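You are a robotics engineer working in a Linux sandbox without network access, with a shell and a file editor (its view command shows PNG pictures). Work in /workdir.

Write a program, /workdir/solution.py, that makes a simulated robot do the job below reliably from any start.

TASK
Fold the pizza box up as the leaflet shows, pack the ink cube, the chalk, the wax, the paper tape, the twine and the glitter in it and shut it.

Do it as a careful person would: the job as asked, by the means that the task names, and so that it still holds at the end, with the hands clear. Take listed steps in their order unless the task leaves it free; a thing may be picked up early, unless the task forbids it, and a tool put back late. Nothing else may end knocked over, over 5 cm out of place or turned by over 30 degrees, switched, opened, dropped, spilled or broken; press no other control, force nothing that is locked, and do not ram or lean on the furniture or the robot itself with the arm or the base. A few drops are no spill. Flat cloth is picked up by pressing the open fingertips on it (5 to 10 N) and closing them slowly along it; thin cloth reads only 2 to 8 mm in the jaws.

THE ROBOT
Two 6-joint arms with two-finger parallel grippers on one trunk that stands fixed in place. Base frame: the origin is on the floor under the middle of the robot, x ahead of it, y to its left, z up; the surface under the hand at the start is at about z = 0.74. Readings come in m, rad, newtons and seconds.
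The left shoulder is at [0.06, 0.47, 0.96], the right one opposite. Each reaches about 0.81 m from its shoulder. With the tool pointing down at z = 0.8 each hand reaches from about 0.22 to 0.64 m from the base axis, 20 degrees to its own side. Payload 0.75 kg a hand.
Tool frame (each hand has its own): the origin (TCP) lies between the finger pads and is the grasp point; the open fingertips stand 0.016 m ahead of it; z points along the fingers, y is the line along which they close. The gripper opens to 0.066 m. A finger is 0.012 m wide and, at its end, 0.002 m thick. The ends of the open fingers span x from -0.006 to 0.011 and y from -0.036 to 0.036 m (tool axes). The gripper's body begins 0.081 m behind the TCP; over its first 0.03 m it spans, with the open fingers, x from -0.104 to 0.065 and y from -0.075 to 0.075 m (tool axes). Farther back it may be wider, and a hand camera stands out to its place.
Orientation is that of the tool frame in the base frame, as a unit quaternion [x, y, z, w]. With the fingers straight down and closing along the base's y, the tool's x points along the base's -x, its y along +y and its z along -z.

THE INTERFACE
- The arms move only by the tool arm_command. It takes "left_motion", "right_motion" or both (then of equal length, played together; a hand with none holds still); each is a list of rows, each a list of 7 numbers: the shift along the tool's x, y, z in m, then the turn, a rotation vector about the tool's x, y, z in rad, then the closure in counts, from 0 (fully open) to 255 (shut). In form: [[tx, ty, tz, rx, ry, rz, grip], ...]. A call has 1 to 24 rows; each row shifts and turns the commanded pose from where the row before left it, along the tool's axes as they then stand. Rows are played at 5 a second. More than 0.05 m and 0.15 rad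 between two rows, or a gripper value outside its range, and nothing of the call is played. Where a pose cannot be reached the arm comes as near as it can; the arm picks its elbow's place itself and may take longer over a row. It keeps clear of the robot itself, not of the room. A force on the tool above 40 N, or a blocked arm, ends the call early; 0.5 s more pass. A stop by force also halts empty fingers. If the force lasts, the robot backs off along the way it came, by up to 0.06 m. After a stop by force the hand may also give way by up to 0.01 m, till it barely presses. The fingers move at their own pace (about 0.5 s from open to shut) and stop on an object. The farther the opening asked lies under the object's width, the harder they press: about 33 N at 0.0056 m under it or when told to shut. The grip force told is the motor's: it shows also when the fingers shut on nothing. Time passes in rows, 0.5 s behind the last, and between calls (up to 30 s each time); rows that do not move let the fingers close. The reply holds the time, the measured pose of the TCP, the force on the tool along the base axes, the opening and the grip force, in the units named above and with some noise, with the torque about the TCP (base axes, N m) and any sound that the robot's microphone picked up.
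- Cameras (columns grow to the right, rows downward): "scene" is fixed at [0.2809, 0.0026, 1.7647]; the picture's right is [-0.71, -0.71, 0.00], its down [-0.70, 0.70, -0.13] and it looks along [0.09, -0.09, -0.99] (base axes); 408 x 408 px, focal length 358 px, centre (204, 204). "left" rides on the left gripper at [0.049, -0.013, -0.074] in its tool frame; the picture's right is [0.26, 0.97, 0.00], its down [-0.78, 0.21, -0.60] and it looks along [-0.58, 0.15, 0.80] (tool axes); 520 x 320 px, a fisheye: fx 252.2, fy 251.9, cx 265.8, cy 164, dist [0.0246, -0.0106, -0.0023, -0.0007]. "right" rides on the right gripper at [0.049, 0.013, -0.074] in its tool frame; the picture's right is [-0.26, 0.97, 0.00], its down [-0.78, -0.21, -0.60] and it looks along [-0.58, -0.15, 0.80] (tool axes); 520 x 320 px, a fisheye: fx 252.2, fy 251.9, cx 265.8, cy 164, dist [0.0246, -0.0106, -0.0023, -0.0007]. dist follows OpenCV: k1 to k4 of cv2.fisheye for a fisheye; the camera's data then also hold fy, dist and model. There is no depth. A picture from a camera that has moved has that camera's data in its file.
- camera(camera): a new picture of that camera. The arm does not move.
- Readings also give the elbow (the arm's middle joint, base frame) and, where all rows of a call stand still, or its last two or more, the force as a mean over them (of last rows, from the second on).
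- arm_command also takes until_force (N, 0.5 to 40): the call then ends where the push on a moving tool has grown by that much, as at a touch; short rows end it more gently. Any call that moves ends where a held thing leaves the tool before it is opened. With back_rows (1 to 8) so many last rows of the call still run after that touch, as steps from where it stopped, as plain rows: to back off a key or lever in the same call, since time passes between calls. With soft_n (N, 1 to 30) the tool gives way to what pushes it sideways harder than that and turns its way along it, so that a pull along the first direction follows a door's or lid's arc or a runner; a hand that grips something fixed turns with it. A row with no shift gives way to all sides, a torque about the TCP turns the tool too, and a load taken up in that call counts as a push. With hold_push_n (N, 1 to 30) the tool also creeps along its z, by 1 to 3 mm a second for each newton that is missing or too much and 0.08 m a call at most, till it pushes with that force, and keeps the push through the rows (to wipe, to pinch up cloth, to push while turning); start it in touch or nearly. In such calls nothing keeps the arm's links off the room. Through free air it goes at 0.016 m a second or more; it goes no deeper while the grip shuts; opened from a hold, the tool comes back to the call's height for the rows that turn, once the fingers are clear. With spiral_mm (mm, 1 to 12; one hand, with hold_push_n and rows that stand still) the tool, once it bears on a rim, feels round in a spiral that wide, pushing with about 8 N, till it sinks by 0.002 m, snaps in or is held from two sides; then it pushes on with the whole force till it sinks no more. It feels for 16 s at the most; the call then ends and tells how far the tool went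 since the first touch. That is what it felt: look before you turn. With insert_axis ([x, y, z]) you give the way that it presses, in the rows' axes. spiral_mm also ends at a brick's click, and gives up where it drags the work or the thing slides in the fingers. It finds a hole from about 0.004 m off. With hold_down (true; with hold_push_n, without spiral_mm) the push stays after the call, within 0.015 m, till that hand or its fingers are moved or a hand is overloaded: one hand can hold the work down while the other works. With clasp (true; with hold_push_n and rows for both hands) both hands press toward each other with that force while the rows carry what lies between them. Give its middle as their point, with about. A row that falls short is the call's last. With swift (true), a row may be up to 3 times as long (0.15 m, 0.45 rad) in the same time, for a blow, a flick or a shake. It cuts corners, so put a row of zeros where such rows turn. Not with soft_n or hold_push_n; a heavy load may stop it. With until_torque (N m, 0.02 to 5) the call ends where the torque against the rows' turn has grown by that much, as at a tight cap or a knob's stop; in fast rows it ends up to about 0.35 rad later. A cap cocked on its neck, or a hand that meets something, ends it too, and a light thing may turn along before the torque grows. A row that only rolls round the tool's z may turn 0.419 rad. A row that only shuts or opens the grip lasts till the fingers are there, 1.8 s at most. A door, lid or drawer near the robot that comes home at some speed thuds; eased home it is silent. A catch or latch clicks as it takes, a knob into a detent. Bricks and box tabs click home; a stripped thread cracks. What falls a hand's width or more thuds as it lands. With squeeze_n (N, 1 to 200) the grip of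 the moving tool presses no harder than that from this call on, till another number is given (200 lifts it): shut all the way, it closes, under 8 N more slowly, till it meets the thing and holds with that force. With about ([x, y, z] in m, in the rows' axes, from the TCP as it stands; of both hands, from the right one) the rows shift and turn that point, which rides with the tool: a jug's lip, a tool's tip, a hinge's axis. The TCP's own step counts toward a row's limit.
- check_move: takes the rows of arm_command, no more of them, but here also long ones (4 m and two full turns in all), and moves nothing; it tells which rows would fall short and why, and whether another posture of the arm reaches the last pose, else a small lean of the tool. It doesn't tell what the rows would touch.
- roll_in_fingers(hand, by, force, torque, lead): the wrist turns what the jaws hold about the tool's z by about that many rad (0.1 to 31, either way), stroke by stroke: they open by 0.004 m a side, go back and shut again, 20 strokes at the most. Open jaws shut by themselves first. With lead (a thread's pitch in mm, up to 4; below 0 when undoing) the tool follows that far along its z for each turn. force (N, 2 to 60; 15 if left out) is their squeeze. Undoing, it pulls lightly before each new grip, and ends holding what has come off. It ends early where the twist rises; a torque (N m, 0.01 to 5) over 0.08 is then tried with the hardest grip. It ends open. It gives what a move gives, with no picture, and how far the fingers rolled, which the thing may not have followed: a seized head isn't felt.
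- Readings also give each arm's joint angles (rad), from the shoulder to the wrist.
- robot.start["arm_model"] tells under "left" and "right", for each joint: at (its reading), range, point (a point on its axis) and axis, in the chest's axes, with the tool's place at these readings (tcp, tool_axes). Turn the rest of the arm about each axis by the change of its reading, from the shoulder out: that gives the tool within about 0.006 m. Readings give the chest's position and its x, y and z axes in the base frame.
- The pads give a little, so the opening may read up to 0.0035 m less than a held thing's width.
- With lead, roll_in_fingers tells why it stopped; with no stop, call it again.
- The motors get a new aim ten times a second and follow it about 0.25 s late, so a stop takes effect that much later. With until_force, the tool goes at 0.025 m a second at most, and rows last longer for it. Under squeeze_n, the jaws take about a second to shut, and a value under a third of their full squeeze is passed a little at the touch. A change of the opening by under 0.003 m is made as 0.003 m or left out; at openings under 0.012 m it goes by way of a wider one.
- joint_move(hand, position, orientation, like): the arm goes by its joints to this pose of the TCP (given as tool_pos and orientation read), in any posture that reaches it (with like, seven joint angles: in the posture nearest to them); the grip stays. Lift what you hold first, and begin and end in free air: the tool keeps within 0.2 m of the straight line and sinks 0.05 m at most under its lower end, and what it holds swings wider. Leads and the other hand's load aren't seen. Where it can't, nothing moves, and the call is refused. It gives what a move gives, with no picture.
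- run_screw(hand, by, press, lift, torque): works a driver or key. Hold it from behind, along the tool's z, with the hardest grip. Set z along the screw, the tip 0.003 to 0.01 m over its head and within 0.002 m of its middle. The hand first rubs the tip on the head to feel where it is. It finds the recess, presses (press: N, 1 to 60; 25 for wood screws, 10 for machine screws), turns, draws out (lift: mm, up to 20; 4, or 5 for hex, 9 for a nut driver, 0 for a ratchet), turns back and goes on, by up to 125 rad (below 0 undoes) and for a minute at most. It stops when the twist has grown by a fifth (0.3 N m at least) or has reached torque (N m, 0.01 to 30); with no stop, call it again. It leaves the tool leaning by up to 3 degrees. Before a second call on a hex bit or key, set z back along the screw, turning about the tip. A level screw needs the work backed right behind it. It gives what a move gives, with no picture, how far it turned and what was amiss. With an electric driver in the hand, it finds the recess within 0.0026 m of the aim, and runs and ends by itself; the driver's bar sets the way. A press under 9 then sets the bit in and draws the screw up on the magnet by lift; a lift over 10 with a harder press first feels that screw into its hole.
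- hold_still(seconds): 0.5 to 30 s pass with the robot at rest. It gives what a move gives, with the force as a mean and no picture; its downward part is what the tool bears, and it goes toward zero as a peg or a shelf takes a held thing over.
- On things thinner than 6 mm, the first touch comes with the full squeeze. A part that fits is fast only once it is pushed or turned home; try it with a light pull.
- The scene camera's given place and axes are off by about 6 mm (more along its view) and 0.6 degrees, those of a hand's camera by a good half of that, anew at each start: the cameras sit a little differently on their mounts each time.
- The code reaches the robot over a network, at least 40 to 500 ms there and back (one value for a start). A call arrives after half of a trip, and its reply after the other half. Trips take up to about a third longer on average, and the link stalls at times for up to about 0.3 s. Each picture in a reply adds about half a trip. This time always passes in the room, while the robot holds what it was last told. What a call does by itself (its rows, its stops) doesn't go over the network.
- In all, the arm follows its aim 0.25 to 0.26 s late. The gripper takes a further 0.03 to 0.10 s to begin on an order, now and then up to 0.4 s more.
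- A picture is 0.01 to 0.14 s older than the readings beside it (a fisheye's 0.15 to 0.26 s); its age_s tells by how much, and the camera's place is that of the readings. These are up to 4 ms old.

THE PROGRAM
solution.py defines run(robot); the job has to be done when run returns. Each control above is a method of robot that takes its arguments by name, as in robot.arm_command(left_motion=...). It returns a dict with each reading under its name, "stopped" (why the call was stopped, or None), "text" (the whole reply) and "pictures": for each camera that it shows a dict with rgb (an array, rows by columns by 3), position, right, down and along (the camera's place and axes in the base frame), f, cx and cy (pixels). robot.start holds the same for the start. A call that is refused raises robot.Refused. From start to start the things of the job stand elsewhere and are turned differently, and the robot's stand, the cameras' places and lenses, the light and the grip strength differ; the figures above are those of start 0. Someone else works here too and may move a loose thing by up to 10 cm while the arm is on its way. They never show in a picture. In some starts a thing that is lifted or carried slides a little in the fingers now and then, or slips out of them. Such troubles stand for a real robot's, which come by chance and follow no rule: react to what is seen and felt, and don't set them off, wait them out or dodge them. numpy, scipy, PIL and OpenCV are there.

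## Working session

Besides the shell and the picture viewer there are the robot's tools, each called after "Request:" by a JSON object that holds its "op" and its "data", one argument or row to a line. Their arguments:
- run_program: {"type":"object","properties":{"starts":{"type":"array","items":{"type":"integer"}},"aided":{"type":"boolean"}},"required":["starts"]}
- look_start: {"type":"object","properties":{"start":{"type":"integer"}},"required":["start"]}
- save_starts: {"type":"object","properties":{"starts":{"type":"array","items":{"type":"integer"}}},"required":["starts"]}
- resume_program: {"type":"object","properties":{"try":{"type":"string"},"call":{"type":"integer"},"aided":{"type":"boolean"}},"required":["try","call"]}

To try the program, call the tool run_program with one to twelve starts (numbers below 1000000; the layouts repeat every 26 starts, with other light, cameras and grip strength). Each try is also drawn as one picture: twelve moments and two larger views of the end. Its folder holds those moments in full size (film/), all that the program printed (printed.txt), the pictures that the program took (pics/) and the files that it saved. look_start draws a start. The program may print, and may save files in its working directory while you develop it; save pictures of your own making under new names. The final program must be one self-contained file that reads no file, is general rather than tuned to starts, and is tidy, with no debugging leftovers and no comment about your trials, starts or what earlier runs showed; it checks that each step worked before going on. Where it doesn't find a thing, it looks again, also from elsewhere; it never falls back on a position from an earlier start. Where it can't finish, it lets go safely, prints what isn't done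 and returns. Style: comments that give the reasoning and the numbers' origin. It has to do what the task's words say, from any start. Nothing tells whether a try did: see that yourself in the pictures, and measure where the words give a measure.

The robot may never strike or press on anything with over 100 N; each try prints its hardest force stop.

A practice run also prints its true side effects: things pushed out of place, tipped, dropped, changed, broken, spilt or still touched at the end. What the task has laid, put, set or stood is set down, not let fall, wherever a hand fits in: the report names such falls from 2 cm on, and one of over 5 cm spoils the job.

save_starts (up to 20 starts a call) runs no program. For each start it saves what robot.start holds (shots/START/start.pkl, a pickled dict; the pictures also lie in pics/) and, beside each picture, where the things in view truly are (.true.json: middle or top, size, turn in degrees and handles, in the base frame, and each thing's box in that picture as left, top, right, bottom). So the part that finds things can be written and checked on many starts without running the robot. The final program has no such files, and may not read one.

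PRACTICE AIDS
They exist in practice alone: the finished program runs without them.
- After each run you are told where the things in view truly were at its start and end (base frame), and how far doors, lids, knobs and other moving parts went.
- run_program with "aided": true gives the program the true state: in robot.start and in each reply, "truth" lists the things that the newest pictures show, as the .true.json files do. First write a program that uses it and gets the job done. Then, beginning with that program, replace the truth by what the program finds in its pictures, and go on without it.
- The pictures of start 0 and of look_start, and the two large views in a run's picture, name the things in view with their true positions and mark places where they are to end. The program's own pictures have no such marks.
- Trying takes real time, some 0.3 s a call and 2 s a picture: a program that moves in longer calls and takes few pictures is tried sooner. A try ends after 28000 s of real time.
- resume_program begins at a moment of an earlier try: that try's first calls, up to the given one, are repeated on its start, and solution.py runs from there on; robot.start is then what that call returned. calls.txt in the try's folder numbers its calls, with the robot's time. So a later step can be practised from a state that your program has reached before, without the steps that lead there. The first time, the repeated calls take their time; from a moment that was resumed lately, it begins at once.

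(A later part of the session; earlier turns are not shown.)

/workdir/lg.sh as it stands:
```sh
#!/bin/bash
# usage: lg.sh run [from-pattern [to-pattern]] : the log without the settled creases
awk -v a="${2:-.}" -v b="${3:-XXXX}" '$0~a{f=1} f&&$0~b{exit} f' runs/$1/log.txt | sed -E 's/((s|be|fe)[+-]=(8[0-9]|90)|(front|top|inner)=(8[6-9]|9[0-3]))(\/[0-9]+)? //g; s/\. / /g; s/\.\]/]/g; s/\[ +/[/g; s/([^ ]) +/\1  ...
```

```bash
cd /workdir; cat src/85_pack.py src/42_top.py
```

```text
# ---------------------------------------------------------------- packing

# Six places on the floor (mm) that leave a finger's room between the things and to the walls.
SLOTS = list(product((-22, 34), (-50, 0, 50)))
Errand = namedtuple("Errand", "arm grasp via place slot")


def grasps(thing, seen):
    """Ways (price, aim) to take a thing by its sides. The tool leans only about the line of the jaws, so that the pads
    lie flat on it. The tips stay 3 mm over what it stands on, and the jaws leave it 4 mm a side."""
    if thing.width:
        jaws = [(seen.yaw + a, thing.width if a % 180 else thing.length) for a in range(0, 360, 90)]
    else:
        jaws = [(a, thing.length) for a in range(0, 360, 30)]
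    options = []
    for (yaw, size), lean in product(jaws, (0, -15, 15, -30, 30)):
        R = about(toward(yaw), lean) @ attitude(0, 0, yaw - 90)
        depth = (thing.height / 2 - 3) * MM - TIP_HALF * abs(R[2, 0])
        tip = seen.foot + UP * thing.height / 2 * MM - R[:, 2] * depth / R[2, 2]
        options.append((abs(lean) / 150 + (size - (thing.width or size)) / 40, Aim(tip, R, (size + 8) * MM)))
    return options


class Packer(Folder):

    SURE = 0.66                          # in a hand's picture true sightings score over 0.75, false ones under 0.62
    CARRY = 0.048                        # a thing's underside over the table: 7 mm over the side walls, and no more

    def make_room(self):
        """Midway between the arms, where they can shut the box, they can also fill it. It is best slid while empty."""
        self.let_go()
        with suppress(NoRoom):
            self.arrange(self.lid_strokes(), centred=True)

    def on_ground(self, point):
        """The point on the table, a board or the box's floor that lies under this one."""
        on_board = any(cv2.pointPolygonTest(np.float32(corners[:, :2]), tuple(point[:2]), False) > 0 for corners in self.boards)
        in_box = depth_in("floor", self.box.local(point)) > 0
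        return np.array([*point[:2], TABLE_Z + (CARD if in_box else BOARD[2] if on_board else 0)])

    def sight(self, view, colours, thing, near, radius):
        """Look for a thing around a point in a hand's picture, and tell whether it is there."""
        seen = find_thing(view, colours, thing, self.on_ground(near), radius)
        if self.on_ground(seen.foot)[2] != seen.foot[2]:
            seen = find_thing(view, colours, thing, self.on_ground(seen.foot), 0.03)
        if seen.score > self.SURE:
            self.note(thing, seen)
        return seen.score > self.SURE

    def glance(self, arm):
        picture, colours = self.shoot(arm)
        return self.estimate.view(arm.name, picture), colours

    def seek(self, thing):
        """Find a thing from near by: where it was, in the box, on the boards, and all over the table."""
        table = [np.array([x, y, TABLE_Z]) for x in (0.28, 0.48) for y in (0.2, -0.2, 0.38, -0.38)]
        for place in [self.things[thing].foot, self.box.origin] + [corners.mean(0) for corners in self.boards] + table:
            arm = self.nearest_arm(place)
            with suppress(Failed):
                self.turn_to(arm, self.on_ground(place), 0.12)
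                if self.sight(*self.glance(arm), thing, place, 0.16):
                    return
        raise Failed("it is not to be found")

    def free_slots(self, thing):
        taken = [self.box.local(seen.foot)[:2] for other, seen in self.things.items() if other is not thing]
        return [slot for slot in SLOTS if all(np.linalg.norm(place - slot) > 40 for place in taken)]

    def carried(self, grasp, via, place, foot):
        """The corners of the way on which a thing, taken where its underside is at `foot`, gets over its place."""
        start = raised(grasp, TABLE_Z + self.CARRY - foot[2])
        end = raised(place, self.CARRY - CARD)
        return [start] + [Aim(np.r_[point[:2], end.p[2]], end.R, end.width) for point in via] + [end]

    def errands(self, thing, arm, grasp):
        """Ways (price, errand) to bring a thing from this grasp to a free place. Each arm fills its own side first,
        and the one that is nearer to the box leaves the near places to the other."""
        box, seen = self.box, self.things[thing]
        beside = box.at(-10, np.copysign(135, box.local(seen.foot)[1]), 0)
        turns_tried = wrap(box.yaw - seen.yaw, 90) + np.arange(-135, 136, 15)
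        for slot, degrees, via in product(self.free_slots(thing), turns_tried, ([], [beside])):
            R = about(UP, degrees)
            place = Aim(box.at(*slot, 3) + R @ (grasp.p - seen.foot), R @ grasp.R, grasp.width)
            askew = abs(wrap(seen.yaw + degrees - box.yaw, 90)) if thing.width else 0
            selfish = (slot[0] < 0) * np.clip(10 * arm.side * box.origin[1], 0, 0.3)
            yield ((50 - slot[1] * arm.side) / 100 + selfish + abs(degrees) / 600 + askew / 100 + 0.1 * len(via),
                   Errand(arm, grasp, via, place, slot))

    def plan_errand(self, thing, arms):
        """The roomiest way to bring a thing into the box."""
        foot, best = self.things[thing].foot, (2 * NO_ROOM, None)
        walls = [name for name in NAMES if name not in carried_by("back")]
        around = self.clutter(thing) + [Obstacle(self.box.standing(walls), 0.006, -0.001),
                                        Obstacle(self.box.standing(carried_by("back")), 0.025, 0.004)]

        def cost(errand, limit):
            way = through(self.carried(errand.grasp, errand.via, errand.place, foot), 0.04)
            return crowding(errand.arm, [errand.grasp] + way + [errand.place], around, limit)

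        for arm in arms:
            for price, grasp in cheapest(grasps(thing, self.things[thing]),
                                         lambda aim, limit: crowding(arm, [raised(aim, 0.06), aim], around, limit), 10):
                for more, errand in cheapest(self.errands(thing, arm, grasp), cost, 1, min(NO_ROOM, best[0] - price)):
                    best = (price + more, errand)
        if best[1] is None:
            raise NoRoom("no hand can bring it into the box")
        return best[1]

    def hover(self, thing):
        """Bring a hand over a thing, till a last look finds it where the grasp was planned. Gives the errand."""
        for _ in range(5):
            planned, errand = self.things[thing], self.plan_errand(thing, self.arms)
            self.park(self.hands.other(errand.arm))
            self.travel(errand.arm, backed(errand.grasp, 0.06)._replace(width=OPEN))
            if not self.sight(*self.glance(errand.arm), thing, planned.foot, 0.12):
                self.seek(thing)
                continue
            seen = self.things[thing]
            turned = wrap(seen.yaw - planned.yaw, 90 if thing.width == thing.length else 180)
            if np.linalg.norm(seen.foot - planned.foot) < 0.012 and abs(turned) < 12:
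                R = about(UP, turned)
                return errand._replace(grasp=errand.grasp._replace(p=seen.foot + R @ (errand.grasp.p - planned.foot), R=R @ errand.grasp.R))
        raise Failed("it is never where it was just seen")

    def pick(self, thing, errand):
        hands, arm, grasp = self.hands, errand.arm, errand.grasp
        others = self.obstacles(self.box, but=thing)
        _, (wide,) = roomiest(arm, [(-more * 10, [grasp._replace(width=grasp.width + more)]) for more in (0.02, 0.01, 0)], others, np.inf)
        hands.follow({arm: through([arm.goal, backed(wide, 0.025)], 0.012) + line(backed(wide, 0.025), wide, 0.005)}, rest=1)
        if arm.now.p[2] - wide.p[2] > 0.008:
            raise Failed("a finger has landed on it")
        hands.follow({arm: [grasp._replace(width=0.0)]}, rest=5, squeeze_n=12)       # N; the things weigh a few grams
        if abs(arm.opening + 0.009 - grasp.width) > 0.007:
            raise Failed("the fingers did not get it")

    def set_down(self, arm, place):
        """Lower what the hand holds till it stands, whether or not it has slid in the fingers, and let go."""
        touch = raised(place._replace(width=0.0), -0.002)
        self.hands.follow({arm: line(arm.goal, raised(touch, 0.012), 0.012) + line(raised(touch, 0.012), touch, 0.003)}, rest=1)
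        self.hands.follow({arm: [touch._replace(width=arm.opening + 0.008)]}, rest=2)
        self.hands.move(arm, backed(arm.goal, 0.02), raised(backed(arm.goal, 0.02), 0.03), step=0.008, squeeze_n=200)
        self.hands.move(arm, raised(arm.goal._replace(width=OPEN), 0.01), rest=2)

    def pack(self, thing):
        self.let_go()
        try:
            errand = self.hover(thing)
        except NoRoom:
            self.make_room()
            errand = self.hover(thing)
        hands, arm, box, seen = self.hands, errand.arm, self.box, self.things[thing]
        self.pick(thing, errand)
        way = [aim._replace(width=0.0) for aim in self.carried(errand.grasp, errand.via, errand.place, seen.foot)]
        held = errand.grasp.p - seen.foot
        try:
            hands.follow({arm: line(arm.goal, way[0], 0.01) + through(way, 0.02)}, rest=1)
            self.estimate.drift(arm)
            self.estimate.loosen(0.002, 1)
            if not self.look(arm):
                raise Failed("the box is not to be made out")
            self.set_down(arm, box.carry([errand.place], self.box)[0])
        except (Failed, hands.robot.Refused):
            if arm.opening > 0.01:
                self.set_down(arm, arm.now._replace(p=self.on_ground(arm.now.p) + UP * held[2]))
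            raise
        finally:
            self.note(thing, seen._replace(foot=self.on_ground(arm.now.p), score=0))
        self.estimate.loosen(0.002, 1)
        self.look(arm)
        if not self.sight(*self.glance(arm), thing, self.box.at(*errand.slot, 3), 0.05):
            self.seek(thing)

    def take_stock(self):
        """Before the lid hides them, see that each thing is still where it belongs; one that is not is packed again."""
        arm = self.nearest_arm(self.box.origin)
        self.turn_to(arm, self.box.origin, 0.12)
        self.look(arm)
        view, colours = self.glance(arm)
        for thing in THINGS:
            if not self.sight(view, colours, thing, self.things[thing].foot, 0.02):
                self.seek(thing)
        for thing in THINGS:
            if not self.packed(thing):
                self.pack(thing)
                raise Failed(f"the {thing.name} had to be put in its place again")


# ---------------------------------------------------------------- the table from above

BOARD = np.array([0.24, 0.085, 0.008])   # the two boards that the things lie on, as measured in pictures


class Chart:
    """A picture redrawn as the map of a level plane: columns along x, rows along y, one every `step` metres."""

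    def __init__(self, view, z=TABLE_Z, low=(0.12, -0.62), high=(0.92, 0.62), step=0.003):
        self.view, self.z, self.low, self.step = view, z, np.array(low), step
        x, y = (np.arange(a, b, step) for a, b in zip(low, high))
        self.points = np.stack(np.broadcast_arrays(x, y[:, None], z), -1)
        self.uv = view.project(self.points)

    def of(self, image):
        return sample(image, self.uv)

    def cells(self, points):
        """Where points at any height show on the map."""
        eye = self.view.position
        on_plane = eye + (points - eye) * (eye[2] - self.z) / (eye[2] - points[..., 2:])
        return (on_plane[..., :2] - self.low) / self.step

    def mask(self, outlines):
        mask = np.zeros(self.uv.shape[:2], np.uint8)
        for outline in outlines:
            cv2.fillPoly(mask, [np.int32(np.round(self.cells(outline) * 8))], 1, shift=3)
        return mask

    def match(self, evidence, outlines, pivot, turns_tried):
        """The move (x, y, degrees about the pivot) that best lays a shape on evidence between 1 (for it) and -1
        (against it), with nothing for it in a margin around; the score of that move, and that of none."""
        best, still = (-np.inf, None), 0.0
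        for degrees in turns_tried:
            mask = self.mask([(outline - pivot) @ about(UP, degrees).T + pivot for outline in outlines])
            wider = cv2.dilate(mask, disc(4))
            x, y, width, height = cv2.boundingRect(wider)
            kernel = np.float32(2.0 * mask - wider)[y:y + height, x:x + width] / wider.sum()
            scores = cv2.filter2D(evidence, -1, kernel, borderType=cv2.BORDER_CONSTANT)
            here = np.array([x + width // 2, y + height // 2])
            _, score, _, there = cv2.minMaxLoc(scores)
            best = max(best, (score, [*(there - here) * self.step, degrees]), key=lambda pair: pair[0])
            still = scores[here[1], here[0]] if degrees == 0 else still
        return np.array(best[1]), best[0], still


def box_outlines(box):
    return [box.on(name, RINGS[name]) for name in NAMES]


def find_box(view, colours, box, turns_tried):
    """The move that lays the box best on what is pink in the scene picture, its score, and that of no move."""
    chart = Chart(view)
    return chart.match(chart.of(np.clip((colours.pink - 0.17) / 0.1, -1, 1) * colours.free),
                       box_outlines(box), box.origin, turns_tried)


def rectangle(length, width):
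    return np.array([(-1, -1, 0), (1, -1, 0), (1, 1, 0), (-1, 1, 0)]) * [length / 2, width / 2, 0]


def find_boards(view, colours):
    """The corners of the two boards' tops. Wood is warmer than the table, and not pink."""
    chart, middle = Chart(view, TABLE_Z + BOARD[2]), np.array([0.45, 0, TABLE_Z + BOARD[2]])
    wood = np.where(colours.pink > 0.17, -1, np.clip((colours.warm - 0.13) / 0.06, -1, 1)) * colours.free
    evidence, boards = chart.of(np.float32(wood)), []
    evidence[chart.points[..., 0] > 0.72] = -1
    for _ in range(2):
        move, score, _ = chart.match(evidence, [middle + rectangle(*BOARD[:2])], middle, np.arange(-90, 90, 2))
        if score > 0.45:
            boards.append(middle + [*move[:2], 0] + rectangle(*BOARD[:2]) @ about(UP, move[2]).T)
            evidence[chart.mask(boards) > 0] = -1
    return boards


def find_leaflet(view, colours, known):
    """The ends of the leaflet's foot. It is as white as the table, but full of thin dark lines, most of them level."""
    chart = Chart(view)
    lines = cv2.morphologyEx(colours.light, cv2.MORPH_BLACKHAT, disc(2)) / colours.light
    unknown = (cv2.dilate(chart.mask(known), disc(3)) == 0) & (chart.points[..., 0] > 0.5)
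    ink = unknown & (chart.of(lines * colours.free) > 0.06)
    parts = cv2.connectedComponents(cv2.dilate(np.uint8(ink), disc(6)))[1]
    sheet = unknown & (parts == np.bincount(parts[ink], minlength=1).argmax())
    strokes, drawings = chart.points[sheet & ink], chart.points[sheet & (chart.of(colours.pink * colours.free) > 0.25)]
    if len(strokes) < 500 or len(drawings) < 100:
        return None
    skew = max(range(-30, 31), key=lambda a: (np.bincount(np.int32(strokes @ toward(a) / 0.004)) ** 2).sum())
    back, along = toward(skew), toward(skew + 90)
    foot = np.percentile(drawings @ back, 0.3) - 0.022       # the lowest drawing shows this far beyond the foot
    return [foot * back + end * along + TABLE_Z * UP for end in np.percentile(strokes @ along, [0, 100])]


# Length, width (0 for a round thing) and height in mm; the colour of the top as log(red / green) and
# log(blue / green), and how far in from the rim it reaches (mm). All as measured in pictures.
Thing = namedtuple("Thing", "name length width height tint band")
THINGS = [Thing("ink cube", 32, 32, 19, (-0.19, 0.44), 3), Thing("chalk", 36, 24, 18, (0.0, -0.62), 3),
          Thing("wax", 36, 24, 18, (1.0, 0.08), 3), Thing("paper tape", 35, 0, 18, (-0.57, -0.31), 3),
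          Thing("twine", 34, 0, 19, (0.08, -0.14), 10), Thing("glitter", 34, 0, 19, (0.18, -0.71), 3)]
WOOD, PINK = np.array([0.09, -0.15]), np.array([0.3, 0.08])
Sighting = namedtuple("Sighting", "score foot yaw")      # foot: the middle of the thing's underside


def top_rim(thing):
    """Points around a thing's top and the outward normals there, from its middle and with its length along x."""
    if not thing.width:
        normals = np.array([toward(a) for a in range(0, 360, 15)])
        return normals * thing.length / 2 * MM, normals
    normals = np.repeat([toward(a) for a in range(0, 360, 90)], 6, 0)
    points = normals + np.cross(UP, normals) * np.tile(np.linspace(-0.8, 0.8, 6), 4)[:, None]
    return points * [thing.length / 2 * MM, thing.width / 2 * MM, 0], normals


def find_thing(view, colours, thing, near, radius):
    """The best sighting of a thing that stands as high as `near` and within `radius` of it. It scores by the share of
    the rim that has the thing's colour inside and an edge on it; only the edge tells the twine from its board."""
    tint, own = np.log(colours.rgb[..., ::2] / colours.rgb[..., 1:2]), np.array(thing.tint)
    pixel = np.linalg.norm(near - view.position) / view.picture["f"]
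    # Shade deepens a colour; blur thins it with the label's white or the board's wood, the more so from afar.
    weakest = np.interp(pixel, [1 * MM, 2.5 * MM], [0.6, 0.35])
    shades = [own * s + WOOD * (1 - s) * w for s in np.geomspace(weakest, 1.5, 10) for w in ((0, 0.7) if s < 1 else (0,))]
    off = np.min([np.abs(tint - shade).max(-1) / (0.03 + 0.1 * np.linalg.norm(shade)) for shade in shades], 0)
    alike = np.float32(np.clip(2 - off, 0, 1) * (np.abs(tint - PINK).max(-1) > 0.08))
    logs, top = np.float32(np.log(colours.rgb)), thing.height * MM * UP

    def scores(feet, yaw, gap):
        points, normals = (part @ about(UP, yaw).T for part in top_rim(thing))
        rims = feet[:, None] + points
        inside = np.minimum(*(sample(alike, view.project(rims + top - normals * mm * MM)) for mm in (2.5, thing.band)))
        upper, lower = (np.abs(sample(logs, view.project(rim + gap * normals))
                               - sample(logs, view.project(rim - gap * normals))).max(-1) for rim in (rims + top, rims))
        edge = np.maximum(upper, lower * (((view.position - rims) * normals).sum(-1) > 0))
        return (inside * edge / (edge + 0.05)).mean(1)

    def best(feet, yaws, gap):
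        table = np.array([scores(feet, yaw, max(gap, pixel)) for yaw in yaws])
        i, j = np.unravel_index(table.argmax(), table.shape)
        return Sighting(table[i, j], feet[j], yaws[i])

    chart = Chart(view, near[2] + top[2], near[:2] - radius, near[:2] + radius)
    yaws = np.arange(0, 180, 15) if thing.width else [0]
    patch = cv2.blur(chart.of(alike), (11, 11)) - 0.7 * cv2.blur(chart.of(alike), (21, 21))
    likely = np.argsort(-patch, axis=None)[:6000 // len(yaws)]
    found = best(chart.points.reshape(-1, 3)[likely] - top, yaws, 2 * MM)
    for step in (1.5, 0.5):
        around = np.array([(x, y, 0) for x, y in product(range(-2, 3), repeat=2)]) * step * MM
        found = best(found.foot + around, found.yaw + 3 * step * np.arange(-2, 3) if thing.width else [0], 1.2 * MM)
    return found
```

```bash
cd /workdir; cat src/40_vision.py src/45_estimate.py
```

```text
# ---------------------------------------------------------------- pictures

class View:
    """A camera's lens, place and axes (columns: right, down, along)."""

    def __init__(self, picture, position=None, axes=None):
        self.picture = picture
        self.position = np.array(picture["position"]) if position is None else position
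        self.axes = np.array([picture[k] for k in ("right", "down", "along")]).T if axes is None else axes

    def project(self, points):
        c, d = self.picture, (points - self.position) @ self.axes
        x, y, z = d[..., 0], d[..., 1], d[..., 2]
        if c.get("model") != "fisheye":
            return np.stack([c["cx"] + c["f"] * x / z, c["cy"] + c["f"] * y / z], -1)
        r = np.hypot(x, y) + 1e-12
        t = np.arctan2(r, z)
        t2, k = np.minimum(t * t, 2.5), c["dist"]
        scale = t * (1 + t2 * (k[0] + t2 * (k[1] + t2 * (k[2] + t2 * k[3])))) / r
        return np.stack([c["cx"] + c["f"] * scale * x, c["cy"] + c["fy"] * scale * y], -1)

    def moved(self, x):
        """The view shifted by x[:3] and turned about itself by x[3:] (base axes)."""
        return View(self.picture, self.position + x[:3], turn(x[3:]) @ self.axes)


def sample(image, uv):
    """The image between its pixels; 0 outside it."""
    uv = uv.astype(np.float32)
    if uv.ndim == 2:
        return sample(image, uv[:, None])[:, 0]
    return cv2.remap(image, uv[..., 0], uv[..., 1], cv2.INTER_LINEAR)


def disc(radius):
    return cv2.getStructuringElement(cv2.MORPH_ELLIPSE, (2 * radius + 1, 2 * radius + 1))


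class Colours:
    """What the finders need of a picture. The table, which is most of what is light in it, sets what counts as grey."""

    def __init__(self, picture):
        rgb = cv2.GaussianBlur(picture["rgb"].astype(np.float32), (0, 0), 0.7) + 4
        self.light = rgb.mean(-1)
        white = np.percentile(self.light, 90)
        cast = rgb / rgb[..., 1:2]
        plain = (self.light > 0.5 * white) & (cast[..., 0] * cast[..., 2] < 1.25)
        self.rgb = rgb / (np.median(cast[plain], 0) if plain.any() else 1)
        red, green, blue = self.rgb.transpose(2, 0, 1)
        # Pink card has more red and blue than green; table and wood do not. The ratio holds in light and shade, the
        # difference keeps a blurred edge in its place.
        self.pink = np.log(red * blue / green ** 2)
        self.chroma = red + blue - 2 * green
        self.warm = np.log(red / blue)
        # The robot is dark and has no colour; the flutes in a cut edge are so too, but narrower.
        robot = np.uint8((self.light < 0.4 * white) & (np.ptp(self.rgb, axis=-1) < 22))
        robot = cv2.morphologyEx(robot, cv2.MORPH_OPEN, disc(3))
        self.free = np.float32(1 - cv2.dilate(robot, disc(3), borderValue=1))


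Edges = namedtuple("Edges", "points panels uv normal")


def expected_edges(view, box, colours, names=NAMES):
    """Rim points of these panels at which pink gives way to something else for two pixels or more, and which the robot
    does not hide: point of the blank, panel, pixel, and the normal that leads away from the pink."""
    pick = np.flatnonzero(np.isin(RIM_PANEL, [NAMES.index(name) for name in names]))
    places = box.place(RIM_POINTS[pick], RIM_PANEL[pick])
    seen = sample(colours.free, view.project(places)) > 0.9
    pick, places = pick[seen], places[seen]
    ways = box.place(RIM_POINTS[pick] + RIM_WAYS[pick] * MM, RIM_PANEL[pick]) - places
    rays = places - view.position
    across = np.cross(rays, ways)
    across *= np.linalg.norm(rays, axis=1)[:, None] / np.linalg.norm(across, axis=1)[:, None] / view.picture["f"]
    across[box.shows_pink(view.position, rays + 0.3 * across)] *= -1
    for pixels in (-0.3, 0.3, -2, 2):
        keep = box.shows_pink(view.position, rays + pixels * across) == (pixels < 0)
        pick, rays, ways, across = pick[keep], rays[keep], ways[keep], across[keep]
    uv, ahead, aside = (view.project(view.position + rays + step) for step in (0, ways, across))
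    normal = (ahead - uv)[:, ::-1] * [1, -1]
    normal *= (np.sign((normal * (aside - uv)).sum(1)) / np.linalg.norm(normal, axis=1))[:, None]
    return Edges(RIM_POINTS[pick], RIM_PANEL[pick], uv, normal)


def best_peak(score, slope, steps):
    """Per row, the step of the best-scored peak of the slope, refined by a parabola; and whether there is one."""
    score = score.copy()
    score[:, 1:-1] *= (slope[:, 1:-1] >= slope[:, :-2]) & (slope[:, 1:-1] >= slope[:, 2:])
    score[:, [0, -1]] = 0
    rows, j = np.arange(len(score)), np.clip(score.argmax(1), 1, len(steps) - 2)
    a, b, c = slope[rows, j - 1], slope[rows, j], slope[rows, j + 1]
    return steps[j] + 0.5 * np.clip(0.5 * (a - c) / (a - 2 * b + c - 1e-6), -1, 1), score[rows, j] > 0


def card_edges(colours, edges, reach):
    """How far along each normal, within so many pixels, pink gives way to something that is not the robot."""
    if not len(edges.uv):
        return np.zeros(0), np.zeros(0, bool)
    steps = np.arange(-reach - 2.5, reach + 2.51, 0.5)
    line = edges.uv[:, None] + steps[None, :, None] * edges.normal[:, None]
    chroma, pink, free = (sample(m, line) for m in (colours.chroma, colours.pink, colours.free))
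    slope = chroma[:, 3:-7] - chroma[:, 7:-3]
    beyond = np.minimum(pink[:, 8:-2], pink[:, 10:])
    good = (pink[:, :-10] > 0.22) & (beyond < 0.55 * pink[:, :-10]) & (slope > 6) & (free[:, 5:-5] > 0.9)
    return best_peak(good * slope / (1 + (steps[5:-5] / reach) ** 2), slope, steps[5:-5])


def _finger_rim():
    """Points and directions on the outline of the open fingers' last 2 cm as their camera sees it (tool frame)."""
    a, b = np.array([8.7, 33, 16]), np.array([-1.7, 33, 16])
    points, ways = [], []
    for p, q, count in ((a + [2.35, 13.9, -20], a, 8), (a, b, 6), (b, b + [-6.95, 1.83, -20], 8)):
        for s in np.linspace(0.18, 0.82, count):
            points += [(p + (q - p) * s) * MM * [1, side, 1] for side in (1, -1)]
            ways += [unit(q - p) * [side, 1, side] for side in (1, -1)]
    return np.array(points), np.array(ways)


FINGER_POINTS, FINGER_WAYS = _finger_rim()


def finger_edges(colours, view, reach):
    """Where the dark fingers end in a view that is given in the tool frame: pixel, normal, found."""
    uv = view.project(FINGER_POINTS)
    way = view.project(FINGER_POINTS + FINGER_WAYS * MM) - uv
    normal = np.c_[-way[:, 1], way[:, 0]] / np.linalg.norm(way, axis=1)[:, None]
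    steps = np.arange(-reach - 2, reach + 2.01, 0.5)
    light = sample(colours.light, uv[:, None] + steps[None, :, None] * normal[:, None])
    slope = light[:, 6:-2] - light[:, 2:-6]
    shift, found = best_peak(slope * (slope > 15) * (light[:, :-8] < 80), slope, steps[4:-4])
    return uv + shift[:, None] * normal, normal, found


def mount(side):
    """Place and axes of a hand's camera in the tool frame, as the robot's description gives them."""
    along = unit([-0.5765, side * 0.1523, 0.8028])
    down = unit(np.cross(along, [side * 0.2554, 0.9668, 0.0]))
    return np.array([48.5, -side * 12.8, -74.0]) * MM, np.array([np.cross(down, along), down, along]).T


# ---------------------------------------------------------------- the estimate

class Estimate:
    """One Gaussian belief about all that is not known exactly: each arm's joint offsets, each camera's error, the
    pose of the box and its crease angles. Every picture refines all of it by the edges of the card."""

    JOINT = {"left": slice(0, 6), "right": slice(6, 12)}
    CAMERA = {"left": slice(12, 18), "right": slice(18, 24), "scene": slice(24, 30)}
    POSE = slice(30, 33)                 # x, y, yaw
    ANGLES = slice(33, 33 + len(CREASES))

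    def __init__(self, arms):
        self.arms = arms
        self.mean = np.zeros(self.ANGLES.stop)
        self.mean[self.POSE] = 0.35, 0, 0
        # The spreads of joints and cameras follow the robot's description.
        joints, hand_camera = [0.015] * 3 + [0.04] * 3, [0.0035] * 3 + [0.005] * 3
        self.cov = np.diag(np.array(2 * joints + 2 * hand_camera + [0.008] * 3 + [0.011] * 3
                                    + [0.1, 0.1, 0.5] + [0.005] * len(CREASES)) ** 2)

    def box(self, mean=None):
        mean = self.mean if mean is None else mean
        x, y, yaw = mean[self.POSE]
        return Box(np.array([x, y, TABLE_Z + CARD / 2]), turn(UP * yaw), dict(zip(CREASES, np.degrees(mean[self.ANGLES]))))

    def expect(self, angles, spread):
        """Forget the angles of some creases and believe these, give or take so many degrees."""
        for crease, degrees in angles.items():
            i = self.ANGLES.start + CREASES.index(crease)
            self.mean[i] = np.radians(degrees)
            self.cov[i, :] = self.cov[:, i] = 0
            self.cov[i, i] = np.radians(spread) ** 2

    def loosen(self, shift, yaw, move=(0, 0, 0)):
        """The box has made this move, give or take so much (m, degrees)."""
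        self.mean[self.POSE] += [*move[:2], np.radians(move[2])]
        self.cov[self.POSE, self.POSE] += np.diag([shift, shift, np.radians(yaw)]) ** 2

    def unsettle(self, creases, degrees):
        """These creases may have turned by about so much."""
        for crease in creases:
            i = self.ANGLES.start + CREASES.index(crease)
            self.cov[i, i] += np.radians(degrees) ** 2

    def drift(self, arm):
        """The joints' offsets change a little with the posture."""
        part = self.JOINT[arm.name]
        self.cov[part, part] += np.eye(6) * 0.001 ** 2

    def view(self, camera, picture, mean=None, q=None):
        """The camera as it truly lay; for a hand's camera q are the joint readings (else found from the picture)."""
        mean = self.mean if mean is None else mean
        error = mean[self.CAMERA[camera]]
        if camera == "scene":
            return View(picture).moved(error)
        arm = self.arms[camera]
        q = self.joints_at(camera, picture) if q is None else q
        position, axes = mount(arm.side)
        p, R, _, _ = arm.chain.links(q + mean[self.JOINT[camera]], position + error[:3])
        return View(picture, p, R @ turn(error[3:]) @ axes)

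    def joints_at(self, camera, picture):
        arm, given = self.arms[camera], View(picture)
        position, axes = mount(arm.side)
        tool = Rotation.from_matrix(given.axes @ axes.T).as_matrix()
        return arm.chain.solve(given.position + tool @ (TIP - position), tool)[0]

    def believe(self, mean, cov):
        self.mean, self.cov = mean, cov
        for name, arm in self.arms.items():
            arm.offset = mean[self.JOINT[name]].copy()

    def see_fingers(self, camera, picture, colours):
        """Refine a hand camera's place on its mount by where it shows the wide open fingers."""
        part, mean = self.CAMERA[camera], self.mean.copy()
        position, axes = mount(self.arms[camera].side)

        def view(error):
            return View(picture, position + error[:3], turn(error[3:]) @ axes)

        def residual(error):
            return ((view(error).project(FINGER_POINTS) - target) * normal).sum(1)[found]

        for reach in (24, 14, 8, 5, 3):
            target, normal, found = finger_edges(colours, view(mean[part]), reach)
            for _ in range(3):
                r = residual(mean[part])
                J = np.zeros((len(r), len(mean)))
                J[:, part] = np.transpose([residual(mean[part] + 1e-5 * e) - r for e in np.eye(6)]) / 1e-5
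                mean, cov = gauss_newton(self.mean, self.cov, mean, r, J, max(0.6, reach / 5))
        if (np.abs(r) < 1).sum() > 0.6 * len(found):
            self.believe(mean, cov)

    def fit(self, camera, picture, colours, reach, names=NAMES):
        """The belief that best fits the edges of these panels in a picture, searched for within so many pixels at
        first: mean, covariance, the view, and the share of the expected edge points that were found."""
        size = len(self.mean)
        q = None if camera == "scene" else self.joints_at(camera, picture)
        # Six more unknowns hold for this picture alone: play in the joints moves the camera a little.
        play = np.repeat([0.0005, 0.002], 3) * (0.2 if camera == "scene" else 1.0)
        prior, prior_cov = np.r_[self.mean, np.zeros(6)], np.diag(np.r_[np.zeros(size), play ** 2])
        prior_cov[:size, :size] = self.cov
        mean, cov, nudges = prior, prior_cov, np.eye(size + 6) * 1e-5
        of_view = np.r_[self.CAMERA[camera], self.JOINT.get(camera, slice(0, 0)), size:size + 6]

        def view(m):
            return self.view(camera, picture, m, q).moved(m[size:])

        def residual(seen_from, places):
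            return ((seen_from.project(places) - target) * normal).sum(1)

        for reach in np.round(np.geomspace(reach, 2.5, int(np.log(reach) * 2.2))):
            edges = expected_edges(view(mean), self.box(mean), colours, names)
            shift, found = card_edges(colours, edges, reach)
            if found.sum() < 12:
                return self.mean, self.cov, view(prior), 0.0
            points, panels, uv, normal = (part[found] for part in edges)
            target = uv + shift[found, None] * normal
            seen_from, places = view(mean), self.box(mean).place(points, panels)
            r, J = residual(seen_from, places), np.zeros((len(points), size + 6))
            for i in of_view:
                J[:, i] = (residual(view(mean + nudges[i]), places) - r) / 1e-5
            for i in range(self.POSE.start, size):
                J[:, i] = (residual(seen_from, self.box(mean + nudges[i]).place(points, panels)) - r) / 1e-5
            for _ in range(3):
                mean, cov = gauss_newton(prior, prior_cov, mean, r, J, max(0.6, reach / 5))
                r = residual(view(mean), self.box(mean).place(points, panels))
        return mean[:size], cov[:size, :size], view(mean), (np.abs(r) < 1.5).sum() / len(found)


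def gauss_newton(prior, prior_cov, mean, residual, J, noise):
    """One step toward the best fit. Far residuals count little; neighbours on an edge count as a third each."""
    weight = 1 / (1 + (residual / noise) ** 2) / noise ** 2 / 3
    information = np.linalg.inv(prior_cov)
    cov = np.linalg.inv(information + J.T @ (J * weight[:, None]))
    return mean - cov @ (J.T @ (weight * residual) + information @ (mean - prior)), (cov + cov.T) / 2


def edge_score(view, box, colours, names):
    """The edge points of these panels that are found where the box would show them, less a third of the rest."""
    _, found = card_edges(colours, expected_edges(view, box, colours, names), 3)
    return found.sum() - (~found).sum() / 3


def lid_misfits(view, box, colours):
    """How many points of the lid show the wrong colour, pink for the label's white or the other way round."""
    points = box.on("lid", INSIDES["lid"])
    uv = view.project(points)
    wrong = (sample(colours.pink, uv) > 0.17) != box.shows_pink(view.position, points - view.position)
    return wrong[sample(colours.free, uv) > 0.9].sum()


def some(choices, count):
    """No more than so many of the choices, evenly picked."""
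    return [choices[i] for i in np.unique(np.linspace(0, len(choices) - 1, count).astype(int))] if choices else []


def states(ranges):
    """All combinations of the angles that some creases may have."""
    return [dict(zip(ranges, angles)) for angles in product(*ranges.values())]
```

```bash
cd /workdir; cat src/dbg.py; cat ed.py; cat vt.py; cat ex/r5.py
```

```text
# ---- development helpers
import pickle, time, sys, types, traceback
np.set_printoptions(precision=1, suppress=True, linewidth=200)
TN = {"right side": "side-", "left side": "side+", "right back ear": "back ear-", "left back ear": "back ear+",
      "right front ear": "front ear-", "left front ear": "front ear+", "right lid wing": "wing-", "left lid wing": "wing+",
      "back wall": "back", "front wall": "front", "wall top": "top", "inner wall": "inner", "lid": "lid", "lid flap": "flap"}
short = lambda k: k.replace("front ear", "fe").replace("back ear", "be").replace("side", "s").replace("wing", "w")
LOGF = None


def log(*a):
    global LOGF
    if LOGF is None:
        LOGF = open("log.txt", "a")
    print(*a, file=LOGF, flush=True)


def truth_of(reply):
    out = {}
    for t in reply.get("truth") or []:
        n = t["name"]
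        if n == "pizza box":
            out["box"] = (*t["centre"], wrap(t["yaw"] + 90), t["tilt"])
        elif n.startswith("pizza box ") and "now" in t:
            out[TN.get(n[10:], n[10:])] = t["now"]
        elif n in [x.name for x in THINGS]:
            out[n] = (*t["centre"], t["yaw"], t.get("tilt", 0))
    return out


def draw(view, box, tg=None, sc=2):
    im = cv2.resize(view.picture["rgb"][..., ::-1], None, fx=sc, fy=sc, interpolation=cv2.INTER_CUBIC)
    for n in NAMES:
        uv = view.project(box.on(n, RINGS[n]))
        cv2.polylines(im, [np.round(np.clip((uv + 0.5) * sc - 0.5, -4000, 4000) * 8).astype("i4")], True, (255, 128, 0), 1, cv2.LINE_AA, 3)
    if tg is not None:
        for u in tg:
            cv2.circle(im, tuple(np.round((u + 0.5) * sc - 0.5).astype(int)), 1, (0, 200, 0), -1)
    return im


class Counting:
    def __init__(self, robot):
        self._r, self.n, self.start, self.Refused, self.truth = robot, 0, robot.start, robot.Refused, {}
        self.known, self.job, self.t = {}, None, 0

    def __getattr__(self, name):
        def call(**kw):
            try:
                r = getattr(self._r, name)(**kw)
            except self.Refused as e:
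                log("   !! refused after call", self.n, name, str(e)[:200]); raise
            self.n += 1
            self.t = r.get("t", self.t)
            self.truth = truth_of(r); self.known.update(self.truth)
            if name == "camera" and self.job is not None:
                E = self.job.estimate
                pickle.dump((kw["camera"], r["pictures"][kw["camera"]], dict(self.known), dict(self.truth), E.mean.copy(), E.cov.astype("f8")), open(f"cam{self.n:04d}.pkl", "wb"))
            if r.get("stopped"):
                log("   !! call", self.n, name, "stopped:", r["stopped"][:150])
            if r.get("heard"):
                log("   !! call", self.n, "heard", r["heard"])
            if "out of reach" in r["text"]:
                log("   !! call", self.n, [l for l in r["text"].split("\n") if "out of reach" in l][0][:250])
            if VERBOSE and name == "arm_command" and self.job is not None:
                PENDING.append(self.n)
            return r
        return call


VERBOSE, PENDING = True, []


def register():
    m = types.ModuleType("devsol")
    for k, v in list(globals().items()):
        if isinstance(v, type) and v.__module__ in ("<run_path>", "__main__", "solution", "devsol", "lay", "builtins", __name__):
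            v.__module__ = "devsol"
            setattr(m, k, v)
    sys.modules["devsol"] = m


def save_state(name, job):
    register()
    keep, job.hands.robot = job.hands.robot, None
    pickle.dump((keep.n, job), open(name + ".pkl", "wb"))
    job.hands.robot = keep


def load_state(path, robot):
    register()
    robot.n, job = pickle.load(open(path, "rb"))
    job.hands.robot, robot.job = robot, job
    job.__dict__.setdefault("pressure", HOLD)
    if "things" in job.__dict__:
        old, job.loose, job.stowed = job.__dict__.pop("things"), {}, {}
        for k, v in old.items(): job.note(k, v)
    return job


def tstr(W, both=False):
    t = W.hands.robot.truth
    f = (lambda k: f"{short(k)}={round(t[k])}/{round(W.box.angles[k])}") if both else (lambda k: f"{short(k)}={round(t[k])}")
    return " ".join(f(k) for k in CREASES if k in t and (abs(t[k]) > 1.5 or both and abs(W.box.angles[k]) > 2))


def err(W):
    t = W.hands.robot.truth.get("box")
    return np.r_[(W.box.origin - t[:3])[:2] * 1000, W.box.yaw - t[3]] if t else "?"


def _wrap(cls, name, after=None, before=None):
    old = getattr(cls, name)
    def new(self, *a, **k):
        if before: before(self, *a, **k)
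        t0 = time.process_time()
        out = old(self, *a, **k)
        if after: after(self, out, time.process_time() - t0, *a, **k)
        return out
    setattr(cls, name, new)


def _n(W): return f"[{W.hands.robot.n}]"
def _pose(b): return np.r_[b.origin[:2] * 1000, b.yaw].round()


def instrument():
    def fit(E, out, dt, camera, *a, **k): E.last = f"{out[3]:.2f}"
    _wrap(Estimate, "fit", fit)
    _wrap(Workshop, "look", lambda W, out, dt, arm, sought=None, **k: log(_n(W), "look", arm.name[0], list(sought[0]) if sought else "", out, W.estimate.last, "err", err(W), tstr(W, True), f"{dt:.1f}s"))
    _wrap(Workshop, "watch", lambda W, out, dt, *a: out and log(_n(W), "watch: MOVED", _pose(W.box), err(W)))
    def survey(W, out, dt, *a):
        t = W.hands.robot.truth
        log(_n(W), "survey", _pose(W.box), W.estimate.last, err(W), "boards", len(W.boards), "leaflet", W.leaflet and np.round(np.array(W.leaflet)[:, :2] * 1000).tolist(),
            " ".join(f"{k.name[:5]}:{s.score:.2f}" + (f"/{np.linalg.norm(s.foot[:2] - t[k.name][:2]) * 1000:.0f}" if k.name in t else "") for k, s in W.things.items()), f"{dt:.1f}s")
    _wrap(Workshop, "survey", survey)
    _wrap(Planner, "slide", None, lambda W, s: log(_n(W), "slide", _pose(W.box), "by", s.move * [1000, 1000, 1], "bow", s.bow))
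    def arranged(W, plan, dt, strokes, **k):
        s = plan.stroke
        log(_n(W), f"plan {s.name} {s.arm.name} {plan.total:.2f} st={s.station} sw={s.sideways} flip={s.flip} up={getattr(s, 'upright', '')} end={s.end:.0f}", _pose(plan.box),
            [plan.box.local(h[-1].p).round() for h in plan.helps], f"{dt:.1f}s")
    _wrap(Planner, "arrange", arranged)
    _wrap(Folder, "lift_edge", lambda W, out, dt, s: log(_n(W), "lifted", round(out), tstr(W)))
    def sight(W, out, dt, view, colours, thing, near, radius):
        t, s = W.hands.robot.truth.get(thing.name), W.things[thing]
        log(_n(W), "sight", thing.name, out, f"{s.score:.2f}", (s.foot * 1000).round(), round(s.yaw), "local", W.box.local(s.foot).round(), "err", t and ((s.foot[:2] - t[:2]) * 1000).round(), t and round(t[3]), t and t[4])
    _wrap(Packer, "sight", sight)
    _wrap(Packer, "plan_errand", lambda W, e, dt, thing, arms: log(_n(W), "errand", e.arm.name, e.slot, "via", len(e.via), "lean", round(np.degrees(np.arccos(-e.grasp.R[2, 2]))), "jaws", round(bearing(e.grasp.R[:, 1])), "->", round(bearing(e.place.R[:, 1]) - W.box.yaw), f"{dt:.1f}s"))

    def followed(H, out, dt, paths, *a, **k):
        W = H.robot.job
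        if W is None or min(arm.goal.p[2] for arm in paths) > TABLE_Z + 0.11 and not sys._getframe(2).f_code.co_name.endswith("lid"): return
        f = sys._getframe(2)
        while f.f_code.co_name in ("move", "push", "rub", "new", "press"): f = f.f_back
        log("     ", _n(W), f.f_code.co_name, *[f"{arm.name[0]} {W.box.local(arm.now.p).round()} lag {((arm.now.p - arm.goal.p) @ W.box.axes * 1000).round()} F {arm.force.round()} o {arm.opening * 1000:.0f}" for arm in paths], "|", tstr(W), err(W))
    _wrap(Hands, "follow", followed)
    def begin(W, step):
        log(f"== {_n(W)} t={W.hands.robot.t:.0f} cpu={time.process_time():.0f} {step.what}")
        save_state(f"at{W.hands.robot.n:04d}", W)
    _wrap(Job, "carry_out", None, begin)
    _wrap(Workshop, "withdraw", None, lambda W: log(_n(W), "WITHDRAW", "".join(traceback.format_exception(sys.last_exc)[-3:]) if getattr(sys, "last_exc", None) else ""))
    global print
    import builtins
    def print(*a, **k):
        if "file" not in k: log("PRINT", *a)
        builtins.print(*a, **k)


def start_job(robot):
    instrument()
    robot = Counting(robot)
    job = robot.job = Job(robot)
    return job


def resume_job(robot, path):
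    instrument()
    return load_state(path, Counting(robot))


def go_on(job, first, last=None):
    """Carry out the steps from the one whose words hold `first`, up to and with the one that holds `last`."""
    steps = job.steps(job.arms)
    names = [s.what for s in steps]
    i = [k for k, n in enumerate(names) if first in n][0]
    j = [k for k, n in enumerate(names) if last in n][-1] if last else len(names)
    for s in steps[i:j + 1]:
        if not job.carry_out(s):
            print("gave up:", s.what); return False
    return True


_run = run


def run(robot):
    instrument()
    robot = Counting(robot)
    init = Job.__init__
    def new(self, r):
        init(self, r); robot.job = self
    Job.__init__ = new
    _run(robot)
    log("END", robot.n, robot.t, time.process_time())
def sub(path, old, new, count=1):
    path = "/workdir/src/" + path
    s = open(path).read()
    assert s.count(old) >= 1, (path, old[:70])
    open(path, "w").write(s.replace(old, new, count))
def between(path, a, b, new):
    path = "/workdir/src/" + path
    s = open(path).read()
    i = s.index(a); j = s.index(b, i) if b else len(s)
    open(path, "w").write(s[:i] + new + s[j:])
from lay import *
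def load(run,n):
    cam,pic,known,truth,mean,cov=pickle.load(open(f'runs/{run}/cam{n:04d}.pkl','rb'))
    k=int(run.split('start')[1])
    at=sorted(glob.glob(f'runs/{run}/at*.pkl'))[0]
    register(); job=pickle.load(open(at,'rb'))[1]
    E=job.estimate; E.believe(mean.copy(),cov.copy())
    return E,cam,pic,known,truth
def with_truth(E,known,spread=1):
    E.expect({k:v for k,v in known.items() if k in CREASES},spread)
if __name__=="__main__":
    ims=[]
    for a in sys.argv[2:]:
        run,n=a.split(':'); E,cam,pic,known,truth=load(run,int(n))
        with_truth(E,known); C=Colours(pic)
        mean,cov,view,share=E.fit(cam,pic,C,30)
        e=expected_edges(view,E.box(mean),C); sh,f=card_edges(C,e,3)
        im=cv2.resize(pic["rgb"][...,::-1],None,fx=1.5,fy=1.5,interpolation=cv2.INTER_CUBIC)
        for u,ok in zip(e.uv,f): cv2.circle(im,tuple(np.round((u+.5)*1.5-.5).astype(int)),1,(0,200,0) if ok else (255,0,0),-1)
        im=im[::-1,::-1].copy(); cv2.putText(im,a+" %.2f"%share,(3,14),0,0.5,(0,0,255),1); ims.append(im)
        print(a,share,{short(k):(round(known.get(k,0)),round(v)) for k,v in E.box(mean).angles.items() if abs(v)>2 or abs(known.get(k,0))>2})
    while len(ims)%2: ims.append(ims[0]*0)
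    cv2.imwrite(sys.argv[1],np.vstack([np.hstack(ims[i:i+2]) for i in range(0,len(ims),2)]))


def run(robot):
    job = resume_job(robot, "/workdir/runs/083_start6/at0488.pkl")
    job.TRIES = 2
    go_on(job, "shut the lid")
```

```bash
cd /workdir; for s in 0 1 2 3 5 7 12 15 19 23; do echo "--- $s"; ./lg.sh 086_start$s | grep -E "lifted|PRINT|!!" | grep -v heard | cut -c1-110 | awk '{printf "%s; ", $0} END{print ""}' | cut -c1-900; done
```

```text
--- 0
[51] lifted 39 s-=26; [86] lifted 22 s+=6 fe-=-30 be-=-30; [201] lifted 28 top=15 be-=85; [297] lifted 35 w-=27; [346] lifted 23 w+=20 w-=96; [381] lifted 0 w+=96 w-=96; PRINT fold the lid's flap up: its edge slipped off the finger; [417] lifted 23 flap=7 w+=96 w-=91; PRINT The box is folded, packed and shut.; 
--- 1
[50] lifted 33 s+=14; [97] lifted 0 be+=-14 s-=28; PRINT fold the right side up: its edge slipped off the finger; PRINT fold the right side up: the side- is not to be made out; PRINT fold the right side up: the side- is not to be made out; [273] lifted 0 top=16 be-=87; PRINT raise the front wall: its edge slipped off the finger; [302] lifted 0 top=16 be-=86; PRINT raise the front wall: its edge slipped off the finger; [330] lifted 0 top=16 be-=86; PRINT raise the front wall: its edge slipped off the finger; [359] lifted 0 top=17 be-=86; PRINT raise the front wall: its edge slipped off the finger; [388] lifted 0 top=16 be-=86; PRINT raise the front wall: its edge slipped off the finger; PRINT Not done: raise the front wall; roll the front wall over and lock it; fold the left wing up; fold the ri; 
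--- 2
[49] lifted 23 s-=26; [95] lifted 25 s+=8 be-=-19; [215] lifted 28 top=16 be-=87; [308] lifted 60 w-=24;  !! call 339 left hand out of reach, approached as far as the arm can: row 1 (row 1: the arm would meet the ot; [350] lifted 0 w-=98; PRINT fold the left wing up: its edge slipped off the finger; [391] lifted 22 w+=8 w-=96; [443] lifted 24 flap=6 w+=96 w-=96; PRINT The box is folded, packed and shut.; 
--- 3
[51] lifted 22 s-=7; [86] lifted 23 s+=22 fe-=-12 be-=-12; [207] lifted 25 top=15 be-=85; [305] lifted 50 w-=23;  !! call 326 arm_command stopped: stopped in row 2 (left hand): the force on the tool passed its limit at 40 N; PRINT fold the left wing up: stopped in row 2 (left hand): the force on the tool passed its limit at 40 N (the; [369] lifted 22 w+=21 w-=97; [409] lifted 35 w+=97 w-=96; PRINT fold the lid's flap up: not as it should be yet; [467] lifted 24 flap=9 w+=97 w-=96; PRINT pack the wax: not as it should be yet; PRINT pack the glitter: the fingers did not get it; PRINT pack the glitter: the box is not to be seen; PRINT pack the glitter: the left hand does not make out the box; PRINT see that all is in the box: no hand can bring it into the box; PRINT see that all is in the box: no hand can bring it into the box; PRINT see that all is in the box: no hand can bring it into the
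--- 5
 !! call 41 arm_command stopped: stopped in row 2 (right hand): the arm was blocked (hand on something outside; PRINT fold the right side up: stopped in row 2 (right hand): the arm was blocked (hand on something outside);  !! call 70 arm_command stopped: stopped in row 2 (right hand): the arm was blocked (hand on something outside; PRINT fold the right side up: stopped in row 2 (right hand): the arm was blocked (hand on something outside);  !! call 100 arm_command stopped: stopped in row 2 (right hand): the arm was blocked (hand on something outsid; PRINT fold the right side up: stopped in row 2 (right hand): the arm was blocked (hand on something outside);  !! call 128 arm_command stopped: stopped in row 2 (right hand): the arm was blocked (hand on something outsid; PRINT fold the right side up: stopped in row 2 (right hand): the arm was blocked (hand on something outside);  !! call 155
--- 7
[47] lifted 25 s-=9; [92] lifted 0 s+=31 fe-=-11 be-=-11; PRINT fold the left side up: its edge slipped off the finger; [230] lifted 0 top=23 inner=3 be-=85; PRINT raise the front wall: its edge slipped off the finger; [257] lifted 0 top=23 inner=3 be-=85; PRINT raise the front wall: its edge slipped off the finger;  !! call 361 arm_command stopped: stopped in row 2 (right hand): the arm was blocked; the commanded pose is no; PRINT fold the right wing up: stopped in row 2 (right hand): the arm was blocked;  !! call 394 arm_command stopped: stopped in row 2 (right hand): the arm was blocked; the commanded pose is no; PRINT fold the right wing up: stopped in row 2 (right hand): the arm was blocked;  !! call 430 arm_command stopped: stopped in row 2 (right hand): the arm was blocked; the commanded pose is no; PRINT fold the right wing up: stopped in row 2 (right hand): the arm was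 blocked; 
--- 12
[57] lifted 16 s-=4; PRINT fold the right side up: its edge slipped off the finger; [93] lifted 51 s-=33; [137] lifted 28 s+=11 fe-=-13; [259] lifted 0 top=17 be-=85; PRINT raise the front wall: its edge slipped off the finger; [288] lifted 0 top=18 be-=85; PRINT raise the front wall: its edge slipped off the finger; [316] lifted 0 top=18 be-=85; PRINT raise the front wall: its edge slipped off the finger; [344] lifted 0 top=18 be-=85; PRINT raise the front wall: its edge slipped off the finger; [372] lifted 0 top=18 be-=85; PRINT raise the front wall: its edge slipped off the finger; PRINT Not done: raise the front wall; roll the front wall over and lock it; fold the right wing up; fold the l; 
--- 15
[52] lifted 24 s+=22; [99] lifted 24 fe+=-12 be+=-12 s-=9; [225] lifted 25 top=15 be-=86; [328] lifted 0 w+=30 be-=86; PRINT fold the left wing up: its edge slipped off the finger; [383] lifted 23 w+=97 w-=27; [415] lifted 28 flap=8 w+=97 w-=97; PRINT The box is folded, packed and shut.; 
--- 19
[52] lifted 90 s+=24; PRINT fold the left side up: not as it should be yet; [124] lifted 24 fe+=-9 s-=10;  !! call 182 right hand out of reach, approached as far as the arm can: row 4 (row 4: the arm would meet the r;  !! call 184 right hand out of reach, approached as far as the arm can: row 11 (row 11: the arm would meet the; PRINT fold the right front ear in: the right hand cannot reach [0.3 -0.5 0.9]; PRINT fold the right front ear in: the right hand cannot reach [0.3 -0.5 0.9]; PRINT fold the right front ear in: the right hand cannot reach [0.3 -0.5 0.9]; PRINT fold the right front ear in: the right hand cannot reach [0.3 -0.5 0.9]; PRINT fold the right front ear in: the right hand cannot reach [0.3 -0.5 0.9]; PRINT Not done: fold the right front ear in; fold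 the right back ear in; raise the front wall; roll the front ; 
--- 23
[52] lifted 25 s-=9; [103] lifted 19 s+=6 fe-=-12 be-=-12; [219] lifted 25 top=12 be-=86; [318] lifted 90 w-=24; PRINT fold the right wing up: not as it should be yet; [389] lifted 0 w+=27 w-=95; PRINT fold the left wing up: its edge slipped off the finger; [436] lifted 23 flap=9 w+=97 w-=95; PRINT pack the wax: it is never where it was just seen; PRINT pack the wax: it is never where it was just seen; PRINT pack the wax: it is never where it was just seen; PRINT pack the wax: it is never where it was just seen; PRINT pack the wax: it is never where it was just seen; PRINT Not done: pack the wax; pack the paper tape; pack the twine; pack the glitter; see that all is in the bo; 
```

```bash
cd /workdir; grep -h -B1 -A1 "out of reach" runs/086_start19/log.txt | head -8 | cut -c1-330; grep -rh "out of reach" runs/0[5-8]*/log.txt | sed -E 's/[0-9]+/N/g' | cut -c1-220 | sort | uniq -c | sort -rn | head -8; ls runs/086_start19 | head -5; sed -n 1,3p runs/086_start19/calls.txt | cut -c1-300
```

```text
      [181] fold_ear r [-102.  -98.   22.] lag [-1. -1. -0.] F [3. 3. 3.] o 2 | s+=83 fe+=86 be+=85 s-=77 fe-=-10 [-7.9  1.3 -0. ]
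   !! call 182 right hand out of reach, approached as far as the arm can: row 4 (row 4: the arm would meet the robot's body; short by 0.005 m and 0.122 rad)
      [182] fold_ear r [-102.  -91.   24.] lag [-67. -17.  -4.] F [-3. -7. -0.] o 2 | s+=83 fe+=86 be+=85 [-7.9  1.3 -0. ]
   !! call 184 right hand out of reach, approached as far as the arm can: row 11 (row 11: the arm would meet the robot's body; short by 0.007 m and 0.052 rad)
      [184] fold_ear r [ -87. -115.   13.] lag [-21. -63. -12.] F [2. 6. 3.] o 3 | s+=83 fe+=86 be+=85 s-=83 fe-=-50 be-=-9 [-7.9  1.3 -0. ]
     10    !! call N left hand out of reach, approached as far as the arm can: row N (row N: the arm would meet the robot's body; short by N.N m and N.N rad)
      5 PRINT roll the front wall over and lock it: the move was stopped: out of reach
      2    !! call N right hand out of reach, approached as far as the arm can: row N (row N: the arm would meet the robot's body; short by N.N m and N.N rad)
      1    !! call N left hand out of reach, approached as far as the arm can: row N (row N: the arm would meet the other arm; short by N.N m and N.N rad)
at0000.pkl
at0026.pkl
at0088.pkl
at0133.pkl
at0151.pkl
1 1.5 s joint_move
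2 3.2 s joint_move
3 3.3 s camera
```

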